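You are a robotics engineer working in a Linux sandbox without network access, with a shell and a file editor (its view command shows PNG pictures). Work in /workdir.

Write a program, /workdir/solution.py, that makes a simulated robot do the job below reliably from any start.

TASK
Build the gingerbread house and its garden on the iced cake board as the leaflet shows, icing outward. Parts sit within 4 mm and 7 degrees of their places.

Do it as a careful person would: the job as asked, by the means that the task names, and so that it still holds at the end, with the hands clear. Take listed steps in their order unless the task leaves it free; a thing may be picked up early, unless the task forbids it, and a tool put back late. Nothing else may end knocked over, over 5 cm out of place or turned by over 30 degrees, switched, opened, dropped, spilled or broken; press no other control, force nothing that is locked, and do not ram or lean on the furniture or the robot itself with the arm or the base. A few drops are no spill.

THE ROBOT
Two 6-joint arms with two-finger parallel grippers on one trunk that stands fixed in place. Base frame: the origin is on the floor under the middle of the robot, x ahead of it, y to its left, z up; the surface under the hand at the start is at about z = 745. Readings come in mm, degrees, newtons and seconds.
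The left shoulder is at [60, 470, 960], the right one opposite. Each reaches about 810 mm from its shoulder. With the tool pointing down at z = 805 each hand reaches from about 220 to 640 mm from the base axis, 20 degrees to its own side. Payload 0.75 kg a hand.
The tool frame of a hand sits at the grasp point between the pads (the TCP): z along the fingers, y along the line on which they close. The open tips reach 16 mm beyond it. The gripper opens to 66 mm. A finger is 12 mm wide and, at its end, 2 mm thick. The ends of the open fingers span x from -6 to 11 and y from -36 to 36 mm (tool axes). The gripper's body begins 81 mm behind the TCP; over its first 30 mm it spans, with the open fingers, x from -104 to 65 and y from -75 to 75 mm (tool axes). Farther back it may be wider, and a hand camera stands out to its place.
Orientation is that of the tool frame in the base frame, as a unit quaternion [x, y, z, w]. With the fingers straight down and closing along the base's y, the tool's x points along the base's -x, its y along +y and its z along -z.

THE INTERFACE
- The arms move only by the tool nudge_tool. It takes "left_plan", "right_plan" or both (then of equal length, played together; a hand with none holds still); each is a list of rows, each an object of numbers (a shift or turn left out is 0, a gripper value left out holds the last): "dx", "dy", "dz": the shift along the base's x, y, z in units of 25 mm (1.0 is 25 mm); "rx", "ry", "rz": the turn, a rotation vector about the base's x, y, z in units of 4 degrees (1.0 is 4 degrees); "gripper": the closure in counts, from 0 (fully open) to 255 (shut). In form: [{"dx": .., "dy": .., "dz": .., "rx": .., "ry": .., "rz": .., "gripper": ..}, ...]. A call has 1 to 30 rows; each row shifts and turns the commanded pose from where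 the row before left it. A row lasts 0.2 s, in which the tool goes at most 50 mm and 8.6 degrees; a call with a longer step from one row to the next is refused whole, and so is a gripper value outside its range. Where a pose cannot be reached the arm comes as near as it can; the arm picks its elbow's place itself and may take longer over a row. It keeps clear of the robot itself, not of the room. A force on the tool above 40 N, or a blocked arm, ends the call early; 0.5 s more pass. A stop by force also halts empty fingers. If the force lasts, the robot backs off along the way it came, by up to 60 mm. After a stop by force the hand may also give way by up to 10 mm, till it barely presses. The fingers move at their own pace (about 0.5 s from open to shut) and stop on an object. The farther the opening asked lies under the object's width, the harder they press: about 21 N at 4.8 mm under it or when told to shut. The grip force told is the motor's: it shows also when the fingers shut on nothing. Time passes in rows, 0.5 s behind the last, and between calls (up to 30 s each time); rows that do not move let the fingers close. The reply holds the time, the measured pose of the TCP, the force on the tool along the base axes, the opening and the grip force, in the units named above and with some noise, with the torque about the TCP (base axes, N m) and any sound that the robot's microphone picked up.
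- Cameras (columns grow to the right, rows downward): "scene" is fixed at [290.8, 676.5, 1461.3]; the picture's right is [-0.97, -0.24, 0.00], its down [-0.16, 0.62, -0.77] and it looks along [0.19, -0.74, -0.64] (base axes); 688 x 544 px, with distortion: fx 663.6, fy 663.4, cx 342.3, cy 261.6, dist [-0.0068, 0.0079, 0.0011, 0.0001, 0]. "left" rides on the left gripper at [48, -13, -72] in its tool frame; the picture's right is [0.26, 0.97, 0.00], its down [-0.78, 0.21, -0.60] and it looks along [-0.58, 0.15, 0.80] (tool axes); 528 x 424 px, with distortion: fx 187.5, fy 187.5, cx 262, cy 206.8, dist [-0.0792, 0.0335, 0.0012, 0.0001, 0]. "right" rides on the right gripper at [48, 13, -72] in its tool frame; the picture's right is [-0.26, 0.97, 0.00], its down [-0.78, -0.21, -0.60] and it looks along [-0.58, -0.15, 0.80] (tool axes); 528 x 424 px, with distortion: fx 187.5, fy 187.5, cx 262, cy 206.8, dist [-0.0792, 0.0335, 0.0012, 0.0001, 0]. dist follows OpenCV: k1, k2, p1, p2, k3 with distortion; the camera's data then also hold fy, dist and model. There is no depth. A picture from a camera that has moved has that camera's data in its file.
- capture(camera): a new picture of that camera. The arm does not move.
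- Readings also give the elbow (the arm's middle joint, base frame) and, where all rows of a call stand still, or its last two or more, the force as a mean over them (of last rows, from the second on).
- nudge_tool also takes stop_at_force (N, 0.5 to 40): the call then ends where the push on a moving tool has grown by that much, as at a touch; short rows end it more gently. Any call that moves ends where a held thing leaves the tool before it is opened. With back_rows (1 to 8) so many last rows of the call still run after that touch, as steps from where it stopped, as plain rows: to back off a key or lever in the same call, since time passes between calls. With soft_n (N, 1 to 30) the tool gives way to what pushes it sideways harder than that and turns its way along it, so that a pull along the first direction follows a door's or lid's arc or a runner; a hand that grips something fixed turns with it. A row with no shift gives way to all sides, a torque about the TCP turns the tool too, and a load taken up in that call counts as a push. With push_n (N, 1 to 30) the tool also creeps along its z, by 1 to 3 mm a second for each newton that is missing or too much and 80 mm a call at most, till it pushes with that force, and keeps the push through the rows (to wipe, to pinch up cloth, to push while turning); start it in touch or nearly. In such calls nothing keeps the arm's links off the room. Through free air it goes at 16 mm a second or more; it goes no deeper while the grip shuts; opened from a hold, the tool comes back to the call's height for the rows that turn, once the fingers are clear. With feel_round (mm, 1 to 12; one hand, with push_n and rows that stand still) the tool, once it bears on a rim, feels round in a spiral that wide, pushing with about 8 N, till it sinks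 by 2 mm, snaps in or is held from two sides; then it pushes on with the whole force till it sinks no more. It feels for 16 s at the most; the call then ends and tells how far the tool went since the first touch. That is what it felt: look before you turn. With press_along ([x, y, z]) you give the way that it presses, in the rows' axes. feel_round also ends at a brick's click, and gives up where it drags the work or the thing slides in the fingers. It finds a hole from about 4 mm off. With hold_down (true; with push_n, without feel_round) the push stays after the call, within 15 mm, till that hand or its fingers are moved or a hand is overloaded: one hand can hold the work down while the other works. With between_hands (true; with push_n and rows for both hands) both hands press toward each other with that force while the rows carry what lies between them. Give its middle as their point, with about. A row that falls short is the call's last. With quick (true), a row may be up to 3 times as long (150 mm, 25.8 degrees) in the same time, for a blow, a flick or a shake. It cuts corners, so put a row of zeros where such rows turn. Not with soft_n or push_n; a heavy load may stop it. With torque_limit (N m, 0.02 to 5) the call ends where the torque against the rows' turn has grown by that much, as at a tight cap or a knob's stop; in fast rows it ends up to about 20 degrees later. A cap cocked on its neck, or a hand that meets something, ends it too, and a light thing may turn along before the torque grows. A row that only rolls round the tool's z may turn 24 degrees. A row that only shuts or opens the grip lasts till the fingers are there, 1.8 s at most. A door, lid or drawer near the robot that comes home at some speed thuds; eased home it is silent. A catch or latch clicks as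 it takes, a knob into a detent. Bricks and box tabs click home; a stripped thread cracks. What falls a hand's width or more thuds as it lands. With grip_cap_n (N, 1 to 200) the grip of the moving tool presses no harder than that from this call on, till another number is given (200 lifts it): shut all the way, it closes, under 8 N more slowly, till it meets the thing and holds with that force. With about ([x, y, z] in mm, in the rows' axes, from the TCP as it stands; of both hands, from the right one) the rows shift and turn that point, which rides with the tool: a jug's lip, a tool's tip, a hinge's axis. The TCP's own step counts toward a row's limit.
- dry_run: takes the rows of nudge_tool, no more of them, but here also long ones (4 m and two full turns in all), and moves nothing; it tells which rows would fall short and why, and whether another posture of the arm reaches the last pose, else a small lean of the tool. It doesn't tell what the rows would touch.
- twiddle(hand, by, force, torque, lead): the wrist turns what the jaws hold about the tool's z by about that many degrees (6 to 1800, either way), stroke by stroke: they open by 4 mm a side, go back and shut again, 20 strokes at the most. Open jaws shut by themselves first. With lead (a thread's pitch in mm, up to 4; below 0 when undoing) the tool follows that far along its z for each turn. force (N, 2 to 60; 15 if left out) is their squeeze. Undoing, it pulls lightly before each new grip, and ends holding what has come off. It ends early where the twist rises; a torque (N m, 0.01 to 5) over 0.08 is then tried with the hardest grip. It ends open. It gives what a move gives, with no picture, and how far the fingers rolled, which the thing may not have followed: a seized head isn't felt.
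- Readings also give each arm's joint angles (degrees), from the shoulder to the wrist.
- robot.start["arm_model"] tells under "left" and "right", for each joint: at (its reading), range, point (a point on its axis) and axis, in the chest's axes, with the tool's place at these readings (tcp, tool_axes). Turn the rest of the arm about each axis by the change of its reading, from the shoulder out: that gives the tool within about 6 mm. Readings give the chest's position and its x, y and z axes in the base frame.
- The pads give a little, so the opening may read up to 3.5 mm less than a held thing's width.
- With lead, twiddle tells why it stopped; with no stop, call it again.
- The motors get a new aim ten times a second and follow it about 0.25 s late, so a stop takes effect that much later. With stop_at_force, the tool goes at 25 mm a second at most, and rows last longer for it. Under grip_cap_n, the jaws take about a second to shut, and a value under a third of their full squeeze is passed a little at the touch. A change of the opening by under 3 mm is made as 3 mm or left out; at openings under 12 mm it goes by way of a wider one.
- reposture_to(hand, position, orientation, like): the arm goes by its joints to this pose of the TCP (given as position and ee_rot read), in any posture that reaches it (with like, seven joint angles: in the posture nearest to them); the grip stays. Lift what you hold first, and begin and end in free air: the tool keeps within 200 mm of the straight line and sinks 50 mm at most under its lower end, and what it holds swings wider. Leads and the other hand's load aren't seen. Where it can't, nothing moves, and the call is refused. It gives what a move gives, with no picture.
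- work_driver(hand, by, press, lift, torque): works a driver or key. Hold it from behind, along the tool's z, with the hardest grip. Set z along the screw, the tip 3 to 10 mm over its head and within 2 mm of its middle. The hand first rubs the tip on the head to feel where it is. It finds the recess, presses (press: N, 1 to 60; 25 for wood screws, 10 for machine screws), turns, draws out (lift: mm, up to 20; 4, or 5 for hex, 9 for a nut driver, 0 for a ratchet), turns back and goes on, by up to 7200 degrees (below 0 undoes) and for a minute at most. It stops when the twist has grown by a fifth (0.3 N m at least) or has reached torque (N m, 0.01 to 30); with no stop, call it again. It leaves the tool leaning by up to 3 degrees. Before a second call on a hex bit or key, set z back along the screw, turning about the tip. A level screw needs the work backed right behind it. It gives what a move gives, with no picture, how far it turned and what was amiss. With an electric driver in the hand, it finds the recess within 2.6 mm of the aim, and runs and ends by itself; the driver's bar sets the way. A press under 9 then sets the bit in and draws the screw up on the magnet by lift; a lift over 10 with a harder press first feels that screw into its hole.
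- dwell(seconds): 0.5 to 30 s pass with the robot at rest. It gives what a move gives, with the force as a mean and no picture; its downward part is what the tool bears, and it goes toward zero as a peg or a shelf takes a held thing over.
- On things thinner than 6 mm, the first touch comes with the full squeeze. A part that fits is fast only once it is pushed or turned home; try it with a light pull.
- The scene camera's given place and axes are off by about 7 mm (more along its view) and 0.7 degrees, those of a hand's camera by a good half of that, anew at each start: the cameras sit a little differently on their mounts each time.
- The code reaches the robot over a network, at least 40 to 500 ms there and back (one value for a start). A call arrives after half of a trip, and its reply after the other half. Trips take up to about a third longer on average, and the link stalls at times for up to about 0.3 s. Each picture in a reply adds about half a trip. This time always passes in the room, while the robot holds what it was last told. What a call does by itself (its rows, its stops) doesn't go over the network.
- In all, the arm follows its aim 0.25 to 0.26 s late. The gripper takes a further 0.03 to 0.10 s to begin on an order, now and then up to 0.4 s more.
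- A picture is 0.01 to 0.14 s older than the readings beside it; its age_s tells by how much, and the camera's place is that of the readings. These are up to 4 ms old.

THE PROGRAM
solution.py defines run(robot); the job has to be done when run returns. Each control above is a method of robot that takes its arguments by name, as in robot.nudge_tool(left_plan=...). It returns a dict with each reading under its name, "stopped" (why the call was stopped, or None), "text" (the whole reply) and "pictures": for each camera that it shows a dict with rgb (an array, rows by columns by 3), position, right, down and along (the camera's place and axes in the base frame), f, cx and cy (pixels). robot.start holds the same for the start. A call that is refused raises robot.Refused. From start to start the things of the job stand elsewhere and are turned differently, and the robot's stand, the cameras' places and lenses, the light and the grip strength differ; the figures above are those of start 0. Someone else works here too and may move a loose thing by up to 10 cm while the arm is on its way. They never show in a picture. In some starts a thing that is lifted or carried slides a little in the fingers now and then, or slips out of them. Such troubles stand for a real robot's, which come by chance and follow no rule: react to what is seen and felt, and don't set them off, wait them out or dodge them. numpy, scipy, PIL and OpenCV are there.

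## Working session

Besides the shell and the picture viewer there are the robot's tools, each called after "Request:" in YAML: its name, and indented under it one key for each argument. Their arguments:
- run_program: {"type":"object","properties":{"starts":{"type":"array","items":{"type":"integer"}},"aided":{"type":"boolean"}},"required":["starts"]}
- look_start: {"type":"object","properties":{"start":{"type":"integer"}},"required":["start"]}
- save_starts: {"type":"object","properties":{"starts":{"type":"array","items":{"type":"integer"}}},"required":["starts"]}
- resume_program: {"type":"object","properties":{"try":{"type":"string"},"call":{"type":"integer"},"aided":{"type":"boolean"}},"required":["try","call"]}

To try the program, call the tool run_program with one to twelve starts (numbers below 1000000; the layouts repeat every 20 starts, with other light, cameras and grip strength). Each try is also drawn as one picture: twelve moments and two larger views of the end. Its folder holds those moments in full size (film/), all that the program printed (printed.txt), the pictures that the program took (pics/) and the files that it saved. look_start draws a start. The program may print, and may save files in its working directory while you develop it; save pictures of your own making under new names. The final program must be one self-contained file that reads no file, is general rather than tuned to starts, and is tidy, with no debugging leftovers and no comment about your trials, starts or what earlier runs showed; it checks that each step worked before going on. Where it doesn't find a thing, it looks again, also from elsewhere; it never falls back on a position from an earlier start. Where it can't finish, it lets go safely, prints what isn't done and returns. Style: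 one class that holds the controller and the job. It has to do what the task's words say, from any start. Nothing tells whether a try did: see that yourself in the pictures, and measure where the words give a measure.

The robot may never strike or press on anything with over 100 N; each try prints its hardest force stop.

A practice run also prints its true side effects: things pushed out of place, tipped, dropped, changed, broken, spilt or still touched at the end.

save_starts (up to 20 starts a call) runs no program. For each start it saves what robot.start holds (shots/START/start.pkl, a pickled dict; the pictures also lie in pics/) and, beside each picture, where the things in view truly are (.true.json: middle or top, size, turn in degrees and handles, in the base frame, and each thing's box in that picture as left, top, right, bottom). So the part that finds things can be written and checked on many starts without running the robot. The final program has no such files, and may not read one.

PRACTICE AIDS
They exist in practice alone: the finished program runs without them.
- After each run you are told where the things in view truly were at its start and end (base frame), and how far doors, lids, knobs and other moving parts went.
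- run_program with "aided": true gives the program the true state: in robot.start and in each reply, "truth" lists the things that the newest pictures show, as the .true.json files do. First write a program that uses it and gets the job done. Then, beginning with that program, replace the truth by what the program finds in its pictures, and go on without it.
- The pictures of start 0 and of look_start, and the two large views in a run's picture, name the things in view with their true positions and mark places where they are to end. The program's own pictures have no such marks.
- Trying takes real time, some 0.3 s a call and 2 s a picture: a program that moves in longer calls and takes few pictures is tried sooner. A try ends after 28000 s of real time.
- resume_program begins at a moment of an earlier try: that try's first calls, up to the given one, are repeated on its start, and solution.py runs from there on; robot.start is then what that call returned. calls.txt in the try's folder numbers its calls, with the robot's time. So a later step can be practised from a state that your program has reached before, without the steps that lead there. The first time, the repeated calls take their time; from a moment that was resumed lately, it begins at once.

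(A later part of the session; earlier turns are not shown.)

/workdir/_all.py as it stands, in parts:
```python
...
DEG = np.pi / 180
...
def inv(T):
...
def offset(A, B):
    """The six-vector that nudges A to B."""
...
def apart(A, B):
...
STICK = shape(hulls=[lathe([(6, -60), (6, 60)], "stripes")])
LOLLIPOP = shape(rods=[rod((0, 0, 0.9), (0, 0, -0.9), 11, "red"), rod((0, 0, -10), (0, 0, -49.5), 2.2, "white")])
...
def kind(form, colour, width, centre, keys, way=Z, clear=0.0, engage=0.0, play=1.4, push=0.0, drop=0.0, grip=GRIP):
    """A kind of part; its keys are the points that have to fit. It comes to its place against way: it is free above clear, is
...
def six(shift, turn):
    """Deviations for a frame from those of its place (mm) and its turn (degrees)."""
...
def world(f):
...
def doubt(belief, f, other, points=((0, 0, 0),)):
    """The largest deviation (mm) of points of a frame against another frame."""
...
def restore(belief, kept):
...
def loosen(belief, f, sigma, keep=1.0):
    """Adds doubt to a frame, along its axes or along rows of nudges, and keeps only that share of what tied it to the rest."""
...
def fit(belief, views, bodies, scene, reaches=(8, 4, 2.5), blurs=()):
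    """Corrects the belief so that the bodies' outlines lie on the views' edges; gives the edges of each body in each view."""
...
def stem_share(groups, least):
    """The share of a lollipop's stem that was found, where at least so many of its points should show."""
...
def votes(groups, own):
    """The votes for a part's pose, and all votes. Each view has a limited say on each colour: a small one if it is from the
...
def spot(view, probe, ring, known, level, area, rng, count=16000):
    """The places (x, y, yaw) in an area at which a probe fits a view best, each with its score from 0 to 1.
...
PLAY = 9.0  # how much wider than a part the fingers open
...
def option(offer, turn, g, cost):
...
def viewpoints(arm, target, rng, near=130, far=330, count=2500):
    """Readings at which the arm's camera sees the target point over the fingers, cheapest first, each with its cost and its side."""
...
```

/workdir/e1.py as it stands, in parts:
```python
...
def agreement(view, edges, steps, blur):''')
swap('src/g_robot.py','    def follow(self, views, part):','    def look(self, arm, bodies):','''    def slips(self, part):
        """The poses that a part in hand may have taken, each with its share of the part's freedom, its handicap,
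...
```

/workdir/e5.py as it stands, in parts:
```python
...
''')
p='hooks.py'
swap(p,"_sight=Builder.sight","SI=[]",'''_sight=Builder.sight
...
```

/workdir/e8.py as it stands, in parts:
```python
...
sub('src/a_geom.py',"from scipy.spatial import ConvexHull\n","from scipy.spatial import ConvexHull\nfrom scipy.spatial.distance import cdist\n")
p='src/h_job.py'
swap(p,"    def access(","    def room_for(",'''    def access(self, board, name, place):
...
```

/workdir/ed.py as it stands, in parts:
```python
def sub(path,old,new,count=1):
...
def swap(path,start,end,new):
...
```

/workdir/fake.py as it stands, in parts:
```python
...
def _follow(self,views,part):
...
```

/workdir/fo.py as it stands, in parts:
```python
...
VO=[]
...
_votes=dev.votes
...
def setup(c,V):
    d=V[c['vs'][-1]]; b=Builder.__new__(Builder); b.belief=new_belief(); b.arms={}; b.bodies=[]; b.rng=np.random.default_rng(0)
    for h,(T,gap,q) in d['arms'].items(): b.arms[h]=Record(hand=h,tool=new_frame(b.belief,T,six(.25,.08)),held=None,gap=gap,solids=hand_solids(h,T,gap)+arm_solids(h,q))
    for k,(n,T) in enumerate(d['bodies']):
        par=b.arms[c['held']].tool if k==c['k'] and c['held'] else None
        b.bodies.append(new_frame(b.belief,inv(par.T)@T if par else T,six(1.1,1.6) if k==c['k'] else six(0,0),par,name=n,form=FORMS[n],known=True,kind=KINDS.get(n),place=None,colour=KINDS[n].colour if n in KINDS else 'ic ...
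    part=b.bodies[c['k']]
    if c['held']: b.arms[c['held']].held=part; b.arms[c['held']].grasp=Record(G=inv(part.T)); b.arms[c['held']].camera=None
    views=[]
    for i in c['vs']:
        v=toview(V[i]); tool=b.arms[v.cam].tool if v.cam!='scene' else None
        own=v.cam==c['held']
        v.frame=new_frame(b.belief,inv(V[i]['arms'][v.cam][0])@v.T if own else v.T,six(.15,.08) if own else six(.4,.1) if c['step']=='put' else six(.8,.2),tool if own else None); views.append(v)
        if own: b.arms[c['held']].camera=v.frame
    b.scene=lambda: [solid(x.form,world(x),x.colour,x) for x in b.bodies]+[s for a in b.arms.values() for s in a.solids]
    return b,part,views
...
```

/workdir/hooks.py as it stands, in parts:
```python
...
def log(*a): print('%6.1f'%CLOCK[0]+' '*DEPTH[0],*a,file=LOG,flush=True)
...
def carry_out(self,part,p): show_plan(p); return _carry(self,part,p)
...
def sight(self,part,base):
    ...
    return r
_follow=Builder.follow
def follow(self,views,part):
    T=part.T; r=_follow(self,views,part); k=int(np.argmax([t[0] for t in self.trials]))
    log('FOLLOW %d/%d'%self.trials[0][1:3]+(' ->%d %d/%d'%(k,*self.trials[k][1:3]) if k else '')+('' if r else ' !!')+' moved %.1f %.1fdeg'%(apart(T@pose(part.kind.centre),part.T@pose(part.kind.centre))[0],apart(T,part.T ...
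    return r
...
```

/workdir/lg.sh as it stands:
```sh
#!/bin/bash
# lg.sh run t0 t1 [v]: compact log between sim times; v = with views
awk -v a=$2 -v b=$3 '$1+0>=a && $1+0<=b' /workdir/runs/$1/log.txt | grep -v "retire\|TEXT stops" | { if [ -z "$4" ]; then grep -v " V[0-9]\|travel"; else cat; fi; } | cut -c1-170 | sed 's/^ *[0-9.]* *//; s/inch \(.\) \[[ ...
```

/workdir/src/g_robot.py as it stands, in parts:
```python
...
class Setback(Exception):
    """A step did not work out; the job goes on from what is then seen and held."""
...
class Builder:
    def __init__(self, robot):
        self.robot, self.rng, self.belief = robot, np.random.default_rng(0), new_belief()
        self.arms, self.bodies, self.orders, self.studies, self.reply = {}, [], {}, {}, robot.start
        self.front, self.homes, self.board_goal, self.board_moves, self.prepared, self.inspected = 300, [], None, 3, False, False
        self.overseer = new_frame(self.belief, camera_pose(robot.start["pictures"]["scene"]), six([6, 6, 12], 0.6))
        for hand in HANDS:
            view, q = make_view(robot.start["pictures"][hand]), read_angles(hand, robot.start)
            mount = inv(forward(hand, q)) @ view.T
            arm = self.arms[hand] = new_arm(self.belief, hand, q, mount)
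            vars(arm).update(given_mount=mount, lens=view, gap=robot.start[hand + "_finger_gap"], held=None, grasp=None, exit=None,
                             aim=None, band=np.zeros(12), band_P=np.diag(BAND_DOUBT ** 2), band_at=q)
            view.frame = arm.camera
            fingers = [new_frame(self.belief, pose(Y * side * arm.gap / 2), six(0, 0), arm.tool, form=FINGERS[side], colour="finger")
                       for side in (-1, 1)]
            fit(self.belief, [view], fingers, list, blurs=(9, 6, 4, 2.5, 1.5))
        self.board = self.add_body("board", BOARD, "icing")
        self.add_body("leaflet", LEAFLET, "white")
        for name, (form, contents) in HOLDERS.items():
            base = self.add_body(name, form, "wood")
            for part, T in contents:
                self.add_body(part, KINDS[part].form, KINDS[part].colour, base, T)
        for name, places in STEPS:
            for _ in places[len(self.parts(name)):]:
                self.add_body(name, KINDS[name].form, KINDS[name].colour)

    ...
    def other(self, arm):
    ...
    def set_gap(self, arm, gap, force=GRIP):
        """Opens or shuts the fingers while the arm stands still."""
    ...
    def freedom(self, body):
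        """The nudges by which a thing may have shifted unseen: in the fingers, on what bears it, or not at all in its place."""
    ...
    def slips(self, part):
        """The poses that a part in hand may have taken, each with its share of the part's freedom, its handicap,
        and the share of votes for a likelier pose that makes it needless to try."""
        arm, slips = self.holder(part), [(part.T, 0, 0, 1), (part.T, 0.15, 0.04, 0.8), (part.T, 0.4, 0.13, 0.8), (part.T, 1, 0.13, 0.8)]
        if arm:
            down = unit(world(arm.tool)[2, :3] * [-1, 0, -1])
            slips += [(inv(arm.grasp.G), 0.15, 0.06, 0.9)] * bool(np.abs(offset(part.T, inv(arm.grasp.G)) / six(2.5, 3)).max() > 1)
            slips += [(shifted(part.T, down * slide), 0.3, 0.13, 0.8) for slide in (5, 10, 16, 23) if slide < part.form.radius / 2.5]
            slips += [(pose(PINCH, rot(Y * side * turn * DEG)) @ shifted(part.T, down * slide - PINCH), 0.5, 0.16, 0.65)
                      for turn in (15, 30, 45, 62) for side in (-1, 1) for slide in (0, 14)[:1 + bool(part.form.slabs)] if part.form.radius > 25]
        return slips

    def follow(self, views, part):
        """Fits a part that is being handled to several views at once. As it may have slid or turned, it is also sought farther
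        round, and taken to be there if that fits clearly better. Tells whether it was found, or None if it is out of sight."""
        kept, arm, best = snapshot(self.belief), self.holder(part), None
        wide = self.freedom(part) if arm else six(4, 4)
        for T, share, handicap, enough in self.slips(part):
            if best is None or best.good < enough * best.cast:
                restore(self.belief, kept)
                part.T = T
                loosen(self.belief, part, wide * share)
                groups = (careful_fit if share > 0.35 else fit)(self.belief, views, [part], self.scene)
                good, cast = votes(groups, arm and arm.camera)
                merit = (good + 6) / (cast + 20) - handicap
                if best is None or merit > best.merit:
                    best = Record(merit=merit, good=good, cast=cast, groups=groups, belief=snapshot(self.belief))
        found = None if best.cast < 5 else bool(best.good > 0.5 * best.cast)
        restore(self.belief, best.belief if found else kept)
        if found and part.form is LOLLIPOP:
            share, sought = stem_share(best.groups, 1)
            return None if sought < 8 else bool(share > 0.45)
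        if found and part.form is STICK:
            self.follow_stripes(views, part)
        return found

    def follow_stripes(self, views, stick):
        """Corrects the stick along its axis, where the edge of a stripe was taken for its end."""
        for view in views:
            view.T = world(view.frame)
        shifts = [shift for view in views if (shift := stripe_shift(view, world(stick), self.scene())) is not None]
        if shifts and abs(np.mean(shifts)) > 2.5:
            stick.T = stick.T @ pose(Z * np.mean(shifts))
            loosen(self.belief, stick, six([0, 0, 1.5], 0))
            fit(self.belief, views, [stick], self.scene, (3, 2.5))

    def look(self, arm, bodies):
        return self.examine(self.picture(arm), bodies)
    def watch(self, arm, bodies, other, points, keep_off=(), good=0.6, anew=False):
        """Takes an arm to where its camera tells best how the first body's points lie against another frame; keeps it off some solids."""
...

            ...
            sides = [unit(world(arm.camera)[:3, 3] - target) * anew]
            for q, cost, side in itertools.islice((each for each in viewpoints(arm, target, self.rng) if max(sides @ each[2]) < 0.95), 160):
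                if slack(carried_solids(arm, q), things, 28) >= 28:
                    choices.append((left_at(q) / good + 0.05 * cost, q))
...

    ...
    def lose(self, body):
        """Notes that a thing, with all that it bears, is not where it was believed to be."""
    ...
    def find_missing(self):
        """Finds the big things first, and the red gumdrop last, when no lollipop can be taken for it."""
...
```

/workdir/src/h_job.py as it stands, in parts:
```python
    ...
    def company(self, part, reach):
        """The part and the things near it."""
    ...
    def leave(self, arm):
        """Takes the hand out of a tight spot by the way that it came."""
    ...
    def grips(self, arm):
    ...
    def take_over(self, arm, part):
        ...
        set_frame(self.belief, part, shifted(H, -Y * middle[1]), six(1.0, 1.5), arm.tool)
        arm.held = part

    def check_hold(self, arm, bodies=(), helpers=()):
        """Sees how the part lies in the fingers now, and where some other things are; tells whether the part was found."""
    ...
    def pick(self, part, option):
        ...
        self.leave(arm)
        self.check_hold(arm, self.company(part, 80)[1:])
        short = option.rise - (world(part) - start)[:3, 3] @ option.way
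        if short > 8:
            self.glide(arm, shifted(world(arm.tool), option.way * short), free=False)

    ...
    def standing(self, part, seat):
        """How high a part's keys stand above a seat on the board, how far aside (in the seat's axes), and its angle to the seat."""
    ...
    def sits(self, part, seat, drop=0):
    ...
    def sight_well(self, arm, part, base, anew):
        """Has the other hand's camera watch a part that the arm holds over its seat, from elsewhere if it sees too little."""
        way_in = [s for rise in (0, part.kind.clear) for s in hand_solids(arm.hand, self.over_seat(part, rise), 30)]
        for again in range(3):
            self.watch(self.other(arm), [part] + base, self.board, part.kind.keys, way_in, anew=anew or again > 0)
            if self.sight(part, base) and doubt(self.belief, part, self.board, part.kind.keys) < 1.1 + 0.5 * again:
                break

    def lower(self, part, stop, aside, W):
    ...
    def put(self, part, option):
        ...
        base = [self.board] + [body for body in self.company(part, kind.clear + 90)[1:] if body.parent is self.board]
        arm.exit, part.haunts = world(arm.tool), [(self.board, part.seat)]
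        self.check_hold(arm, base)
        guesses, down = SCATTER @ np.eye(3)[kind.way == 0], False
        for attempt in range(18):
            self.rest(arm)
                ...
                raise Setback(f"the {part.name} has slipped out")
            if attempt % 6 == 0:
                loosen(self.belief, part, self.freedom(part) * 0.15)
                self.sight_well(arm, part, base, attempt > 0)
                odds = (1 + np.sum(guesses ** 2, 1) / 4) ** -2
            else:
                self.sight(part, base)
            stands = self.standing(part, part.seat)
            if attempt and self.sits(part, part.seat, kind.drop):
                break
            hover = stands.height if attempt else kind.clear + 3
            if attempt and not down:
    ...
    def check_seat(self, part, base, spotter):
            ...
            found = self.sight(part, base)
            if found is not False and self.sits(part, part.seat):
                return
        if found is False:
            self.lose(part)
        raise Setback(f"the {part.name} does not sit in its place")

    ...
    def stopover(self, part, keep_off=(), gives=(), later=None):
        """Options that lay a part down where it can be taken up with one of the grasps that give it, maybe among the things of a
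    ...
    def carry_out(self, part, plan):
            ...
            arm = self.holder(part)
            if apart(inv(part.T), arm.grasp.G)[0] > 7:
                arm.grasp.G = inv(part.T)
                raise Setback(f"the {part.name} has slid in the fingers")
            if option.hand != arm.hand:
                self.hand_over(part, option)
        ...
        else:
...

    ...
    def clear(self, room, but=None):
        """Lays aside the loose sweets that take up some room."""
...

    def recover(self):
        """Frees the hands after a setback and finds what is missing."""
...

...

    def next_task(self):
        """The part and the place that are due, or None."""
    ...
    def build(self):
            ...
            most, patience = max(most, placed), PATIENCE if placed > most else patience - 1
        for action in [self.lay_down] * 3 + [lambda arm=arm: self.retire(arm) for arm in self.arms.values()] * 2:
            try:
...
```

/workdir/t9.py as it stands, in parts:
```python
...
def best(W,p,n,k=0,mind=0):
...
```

```bash
cd /workdir && cat > e2.py <<'E'
from ed import *
G='src/g_robot.py'; H='src/h_job.py'
sub(G,'''            slips += [(inv(arm.grasp.G), 0.15, 0.06, 0.9)] * bool(np.abs(offset(part.T, inv(arm.grasp.G)) / six(2.5, 3)).max() > 1)
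''','''            slips += [(arm.taken, 0.15, 0.06, 0.9)] * bool(np.abs(offset(part.T, arm.taken) / six(2.5, 3)).max() > 1)
''')
sub(G,'''        found = None if best.cast < 5 else bool(best.good > 0.5 * best.cast)
        restore(self.belief, best.belief if found else kept)
        if found and part.form is LOLLIPOP:
            share, sought = stem_share(best.groups, 1)
            return None if sought < 8 else bool(share > 0.45)
        if found and part.form is STICK:
            self.follow_stripes(views, part)
        return found
''','''        if best.good <= max(0.5 * best.cast, 2.5):
            restore(self.belief, kept)
            return None if best.cast < 10 else False
        restore(self.belief, best.belief)
        if part.form is LOLLIPOP:
            share, sought = stem_share(best.groups, 1)
            return None if sought < 8 else bool(share > 0.45)
        return self.follow_stripes(views, part) if part.form is STICK else True
''')
sub(G,'''        """Corrects the stick along its axis, where the edge of a stripe was taken for its end."""''','''        """Corrects the stick along its axis if the edge of a stripe was taken for its end; None if no view shows its ends."""''')
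sub(G,'''            fit(self.belief, views, [stick], self.scene, (3, 2.5))
''','''            fit(self.belief, views, [stick], self.scene, (3, 2.5))
        return bool(shifts) or None
''')
sub(G,"Tells whether it was found, or None if it is out of sight.\"\"\"\n        kept, arm, best","Tells whether it was found, or None if too little of it shows.\"\"\"\n        kept, arm, best")
sub(G,'''held=None, grasp=None, exit=None,
                             aim=None, band''','''held=None, grasp=None, taken=None,
                             tries=0, exit=None, aim=None, band''')
sub(G,'''            for q, cost, side in itertools.islice((each for each in viewpoints(arm, target, self.rng) if max(sides @ each[2]) < 0.95), 160):
''','''            places = viewpoints(arm, target, self.rng, max(130, 80 + part.form.radius * bool(part.kind)))
            for q, cost, side in itertools.islice((place for place in places if max(sides @ place[2]) < 0.95), 160):
''')
sub(H,'''        arm.held = part

''','''        arm.held, arm.taken, arm.tries = part, part.T, 0

    def check_grasp(self, arm):
        """Calls for a new plan if the part has slid or turned too far in the fingers."""
        shift, turn = apart(inv(arm.held.T), arm.grasp.G)
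        if shift > 7 or turn > 9 * DEG:
            arm.grasp.G = inv(arm.held.T)
            raise Setback(f"the {arm.held.name} has slid in the fingers")

''')
sub(H,'''        self.check_hold(arm, self.company(part, 80)[1:])
        short = option.rise - (world(part) - start)[:3, 3] @ option.way
''','''        found = self.check_hold(arm, self.company(part, 80)[1:])
        short = 20 if found is False else option.rise - (world(part) - start)[:3, 3] @ option.way
''')
sub(H,'''        for again in range(3):
            self.watch(self.other(arm), [part] + base, self.board, part.kind.keys, way_in, anew=anew or again > 0)
            if self.sight(part, base) and doubt(self.belief, part, self.board, part.kind.keys) < 1.1 + 0.5 * again:
                break
''','''        verdicts = []
        loosen(self.belief, part, self.freedom(part) * 0.15)
        for again in range(3):
            self.watch(self.other(arm), [part] + base, self.board, part.kind.keys, way_in, anew=anew or again > 0)
            verdicts.append(self.sight(part, base))
            if verdicts[-1] and doubt(self.belief, part, self.board, part.kind.keys) < 1.1 + 0.5 * again:
                return
        if False in verdicts and True not in verdicts:
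            raise Setback(f"the {part.name} is not seen in the fingers")
''')
sub(H,'''        arm.exit, part.haunts = world(arm.tool), [(self.board, part.seat)]
''','''        arm.exit, arm.tries, part.haunts = world(arm.tool), arm.tries + 1, [(self.board, part.seat)]
''')
sub(H,'''        for attempt in range(18):''','''        for attempt in range(12):''')
sub(H,'''            if attempt % 6 == 0:
                loosen(self.belief, part, self.freedom(part) * 0.15)
                self.sight_well(arm, part, base, attempt > 0)
                odds = (1 + np.sum(guesses ** 2, 1) / 4) ** -2
            else:
                self.sight(part, base)
            stands = self.standing(part, part.seat)
            if attempt and self.sits(part, part.seat, kind.drop):
                break
''','''            if attempt % 6 == 0 or self.sight(part, base) is False:
                self.sight_well(arm, part, base, attempt > 0)
                odds = (1 + np.sum(guesses ** 2, 1) / 4) ** -2
            if attempt and self.sits(part, part.seat, kind.drop):
                break
            self.check_grasp(arm)
            stands = self.standing(part, part.seat)
''')
sub(H,'''            if found is not False and self.sits(part, part.seat):
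                return
        if found is False:
            self.lose(part)
''','''            if (found or found is None and again) and self.sits(part, part.seat):
                return
        if found is False or self.standing(part, part.seat).height < -7:
            self.lose(part)
''')
sub(H,'''            if apart(inv(part.T), arm.grasp.G)[0] > 7:
                arm.grasp.G = inv(part.T)
                raise Setback(f"the {part.name} has slid in the fingers")
''','''            self.check_grasp(arm)
''')
swap(H,'    def recover(self):','    def next_task(self):','''    def free_hands(self):
        """Takes the hands out of tight spots after a setback, and notes what has left them."""
        for arm in self.arms.values():
            if arm.held and not self.grips(arm):
                self.lose(arm.held)
            if arm.exit is not None and not arm.held:
                self.set_gap(arm, arm.grasp.width + PLAY)
            self.leave(arm)

    def lay_down(self):
        """Empties the hands onto a free spot."""
        for part in [arm.held for arm in self.arms.values() if arm.held]:
            self.carry_out(part, self.stopover(part))

    def recover(self):
        """Frees the hands and finds what is missing. A sweet that will not go in is laid down, to be seen and taken anew."""
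        self.free_hands()
        for part in [arm.held for arm in self.arms.values() if arm.held and arm.tries > 1 and not arm.held.form.slabs]:
            self.lay_down()
            self.lose(part)
        self.find_missing()

''')
sub(H,'''        for action in [self.lay_down] * 3 + ''','''        for action in [self.free_hands, self.lay_down] * 3 + ''')
sub('hooks.py','''    T=part.T; r=_follow(self,views,part); k=int(np.argmax([t[0] for t in self.trials]))
    log('FOLLOW %d/%d'%self.trials[0][1:3]+(' ->%d %d/%d'%(k,*self.trials[k][1:3]) if k else '')+('' if r else ' !!')+''','''    T=part.T; VO.clear(); r=_follow(self,views,part); k=int(np.argmax([(v[0]+6)/(v[1]+20)-.04*(j>0) for j,v in enumerate(VO)]))
    log('FOLLOW %d/%d'%tuple(VO[0])+(' ->%d %d/%d'%(k,*VO[k]) if k else '')+('' if r else ' ??' if r is None else ' !!')+''')
sub('hooks.py','_follow=Builder.follow\n','_follow=Builder.follow\nVO=[]; _votes=votes\ndef votes(*a): VO.append(_votes(*a)); return VO[-1]\n')
sub('fo.py','grasp=Record(G=inv(part.T))','taken=part.T')
E
python e2.py; ./lg.sh 018_start30 2440 2520 v | cut -c1-330 | tail -22; cat fake.py | head -60
```

```text
S h 2.4 top 2.4 (0.3 -2.7) ang 0.3 doubt 0.9 ERR [0. 0. -2.4]
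gap l 31.0 -> 30.8 grip 0.1
gl 32.0 n4 [-0. 0.3 -0.1] 0.3deg; V372 l board 178/193 0.3; door gabl 68/79 1.5; roof 40/48 1.1; green tre 19/19 0.4; lollipop 17/41! 0.3; yellow gu 21/28 0.5; V373 r board 326/336 0.2; wall 39/44 0.7; roof 27/28 0.8; green tre 40/49 0.3; white tre 50/72 0.5; V374 s board 139/157 0.1; roof 20/22 0.1; white tre 14/16 0.3; 
FOLLOW 38/41 moved 1.6 1.0deg
S h 2.9 top 2.9 (-0.2 -1.5) ang 1.1 doubt 0.7 ERR [-0. -0.8 0.1]
#1598 watch right
#1598 travel right 
V375 l board 185/193 0.2; door gabl 67/77 1.7; roof 41/47 1.2; green tre 19/19 0.3; lollipop 10/42! 0.2; yellow gu 23/28 0.8; V376 r board 193/203 0.8; wall 13/16 0.6; roof 12/13 1.0; green tre 23/29 0.5; white tre 32/39 0.7; lollipop 14/22 1.1; V377 s board 148/170 0.2; roof 16/22 0.2; green tre 10/11 0.2; white tre 14/15 0.6; 
FOLLOW 40/42 moved 0.6 1.0deg
S h 2.8 top 2.8 (-0.3 -1.1) ang 2.0 doubt 0.6 ERR [-0.3 -0.3 0. ]
#1603 watch right
#1603 travel right 
V378 l board 180/186 0.1; door gabl 68/78 1.5; roof 41/46 1.1; green tre 21/21 0.2; lollipop 14/44! 0.1; yellow gu 24/27 0.9; V379 r board 148/164 0.6; roof 46/46 0.4; green tre 14/16 0.6; white tre 26/30 1.0; yellow gu 9/10 0.5; V380 s board 133/146 0.2; white tre 15/16 0.1; 
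FOLLOW 44/47 moved 0.6 0.4deg
S h 3.3 top 3.3 (-0.5 -0.9) ang 2.4 doubt 0.7 ERR [-0.6 -0. 0.5]
SETBACK4 the green gumdrop does not sit in its place
PRINT Setback: the green gumdrop does not sit in its place.
#1607 plan green gumdrop [70. -84. 0.]
(plan took 3.2s cpu)
PLAN l@[-0. -0. 12.] tilt 7 depth 16 l@[-0. -0. 12.] tilt 5 depth 16 cost 0.8 
#1607 pick green gumdrop left
#1607 travel left 31 True
"""kinematic stand-in for the robot: catches programming errors only"""
import pickle,sys,os,numpy as np
D_='/tmp/fake'+sys.argv[1]; os.system(f'rm -rf {D_}; mkdir {D_}'); os.chdir(D_)
exec(compile(open('/workdir/solution.py').read(),'/workdir/solution.py','exec'))
import json
class Fake:
    class Refused(Exception): pass
    def __init__(s,n):
        s.start=pickle.load(open(f'/workdir/shots/{n}/start.pkl','rb')); s.start['truth']=json.load(open(f'/workdir/shots/{n}/pics/000_scene.true.json'))['things']
        s.T={h:forward(h,read_angles(h,s.start)) for h in HANDS}; s.gap={h:66 for h in HANDS}; s.t=0
        s.M={h:inv(s.T[h])@camera_pose(s.start['pictures'][h]) for h in HANDS}
    def reply(s):
        o=dict(stopped=None,text='time_s',time_s=s.t,pictures={})
        for h in HANDS:
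            q=inverse(h,s.T[h]); T,P,_=chain(h,q)
            o.update({h+'_joint angles':np.insert(q/DEG*JOINT_SIGN[h],2,0),h+'_position':T[:3,3],h+'_elbow':P[2],h+'_ee_rot':Rotation.from_matrix(T[:3,:3]).as_quat(),h+'_finger_gap':s.gap[h],h+'_contact_force':[0,0,0],h+'_grasp_force':0})
        return o
    def reposture_to(s,hand,position,orientation,like=None): s.T[hand]=pose(position,Rotation.from_quat(orientation).as_matrix()); s.t+=.8; return s.reply()
    def nudge_tool(s,**k):
        for h in HANDS:
            for r in k.get(h+'_plan',[]):
                T=s.T[h]; s.T[h]=pose(T[:3,3]+25*np.array([r['d'+a] for a in 'xyz']),rot(4*DEG*np.array([r['r'+a] for a in 'xyz']))@T[:3,:3]); s.t+=.2
                if 'gripper' in r: s.gap[h]=65.9-.2555*r['gripper'] if r['gripper']<255 else s.gap[h]-PLAY
        s.t+=.7; return s.reply()
    def capture(s,camera):
        p=dict(s.start['pictures'][camera])
        if camera!='scene': T=s.T[camera]@s.M[camera]; p.update(position=T[:3,3],right=T[:3,0],down=T[:3,1],along=T[:3,2])
        return dict(text='taken',pictures={camera:p})
def ex(self,view,bodies):
    view.T=world(view.frame); G=edge_groups([view],bodies,self.scene(),7)
    if G:
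        for e in G: e.found,e.merit=e.uv,np.ones(len(e.uv))
        B=self.belief; J=group_sensitivity(B,G); H=block_diag(*[edge_equations(view,e,1.5)[0] for e in G]); PJ=B.P@J.T
        B.P=B.P-PJ@np.linalg.solve(H@J@PJ+np.eye(len(H)),H)@PJ.T; B.P=(B.P+B.P.T)/2
    for b in bodies: b.sighting=(sum(len(e.uv) for e in G if e.body is b),)*2
    return [True]*len(bodies)
_examine=ex
def _follow(self,views,part):
    for v in views: ex(self,v,[part])
    self.trials=[(0,1,1)]; return True
def friction_band(arm,q): return np.zeros(6),np.zeros(6)
_inch0=Builder.inch
def inch2(self,arm,T,*a,**k):
    p=arm.held
    if p is not None and getattr(p,'goal',None) is not None and not p.kind.drop:
        S=world(self.board)@p.goal; way=S[:3,:3]@p.kind.way; h=np.mean((apply(T@p.T,p.kind.keys)-apply(S,p.kind.keys))@way)
        if h<0: T=shifted(T,-way*h)
    return _inch0(self,arm,T,*a,**k)
Builder.inch=inch2
exec(open('/workdir/boot.py').read())
def PRESET(b): boot(b,int(sys.argv[1]))
run(Fake(int(sys.argv[1])))
```

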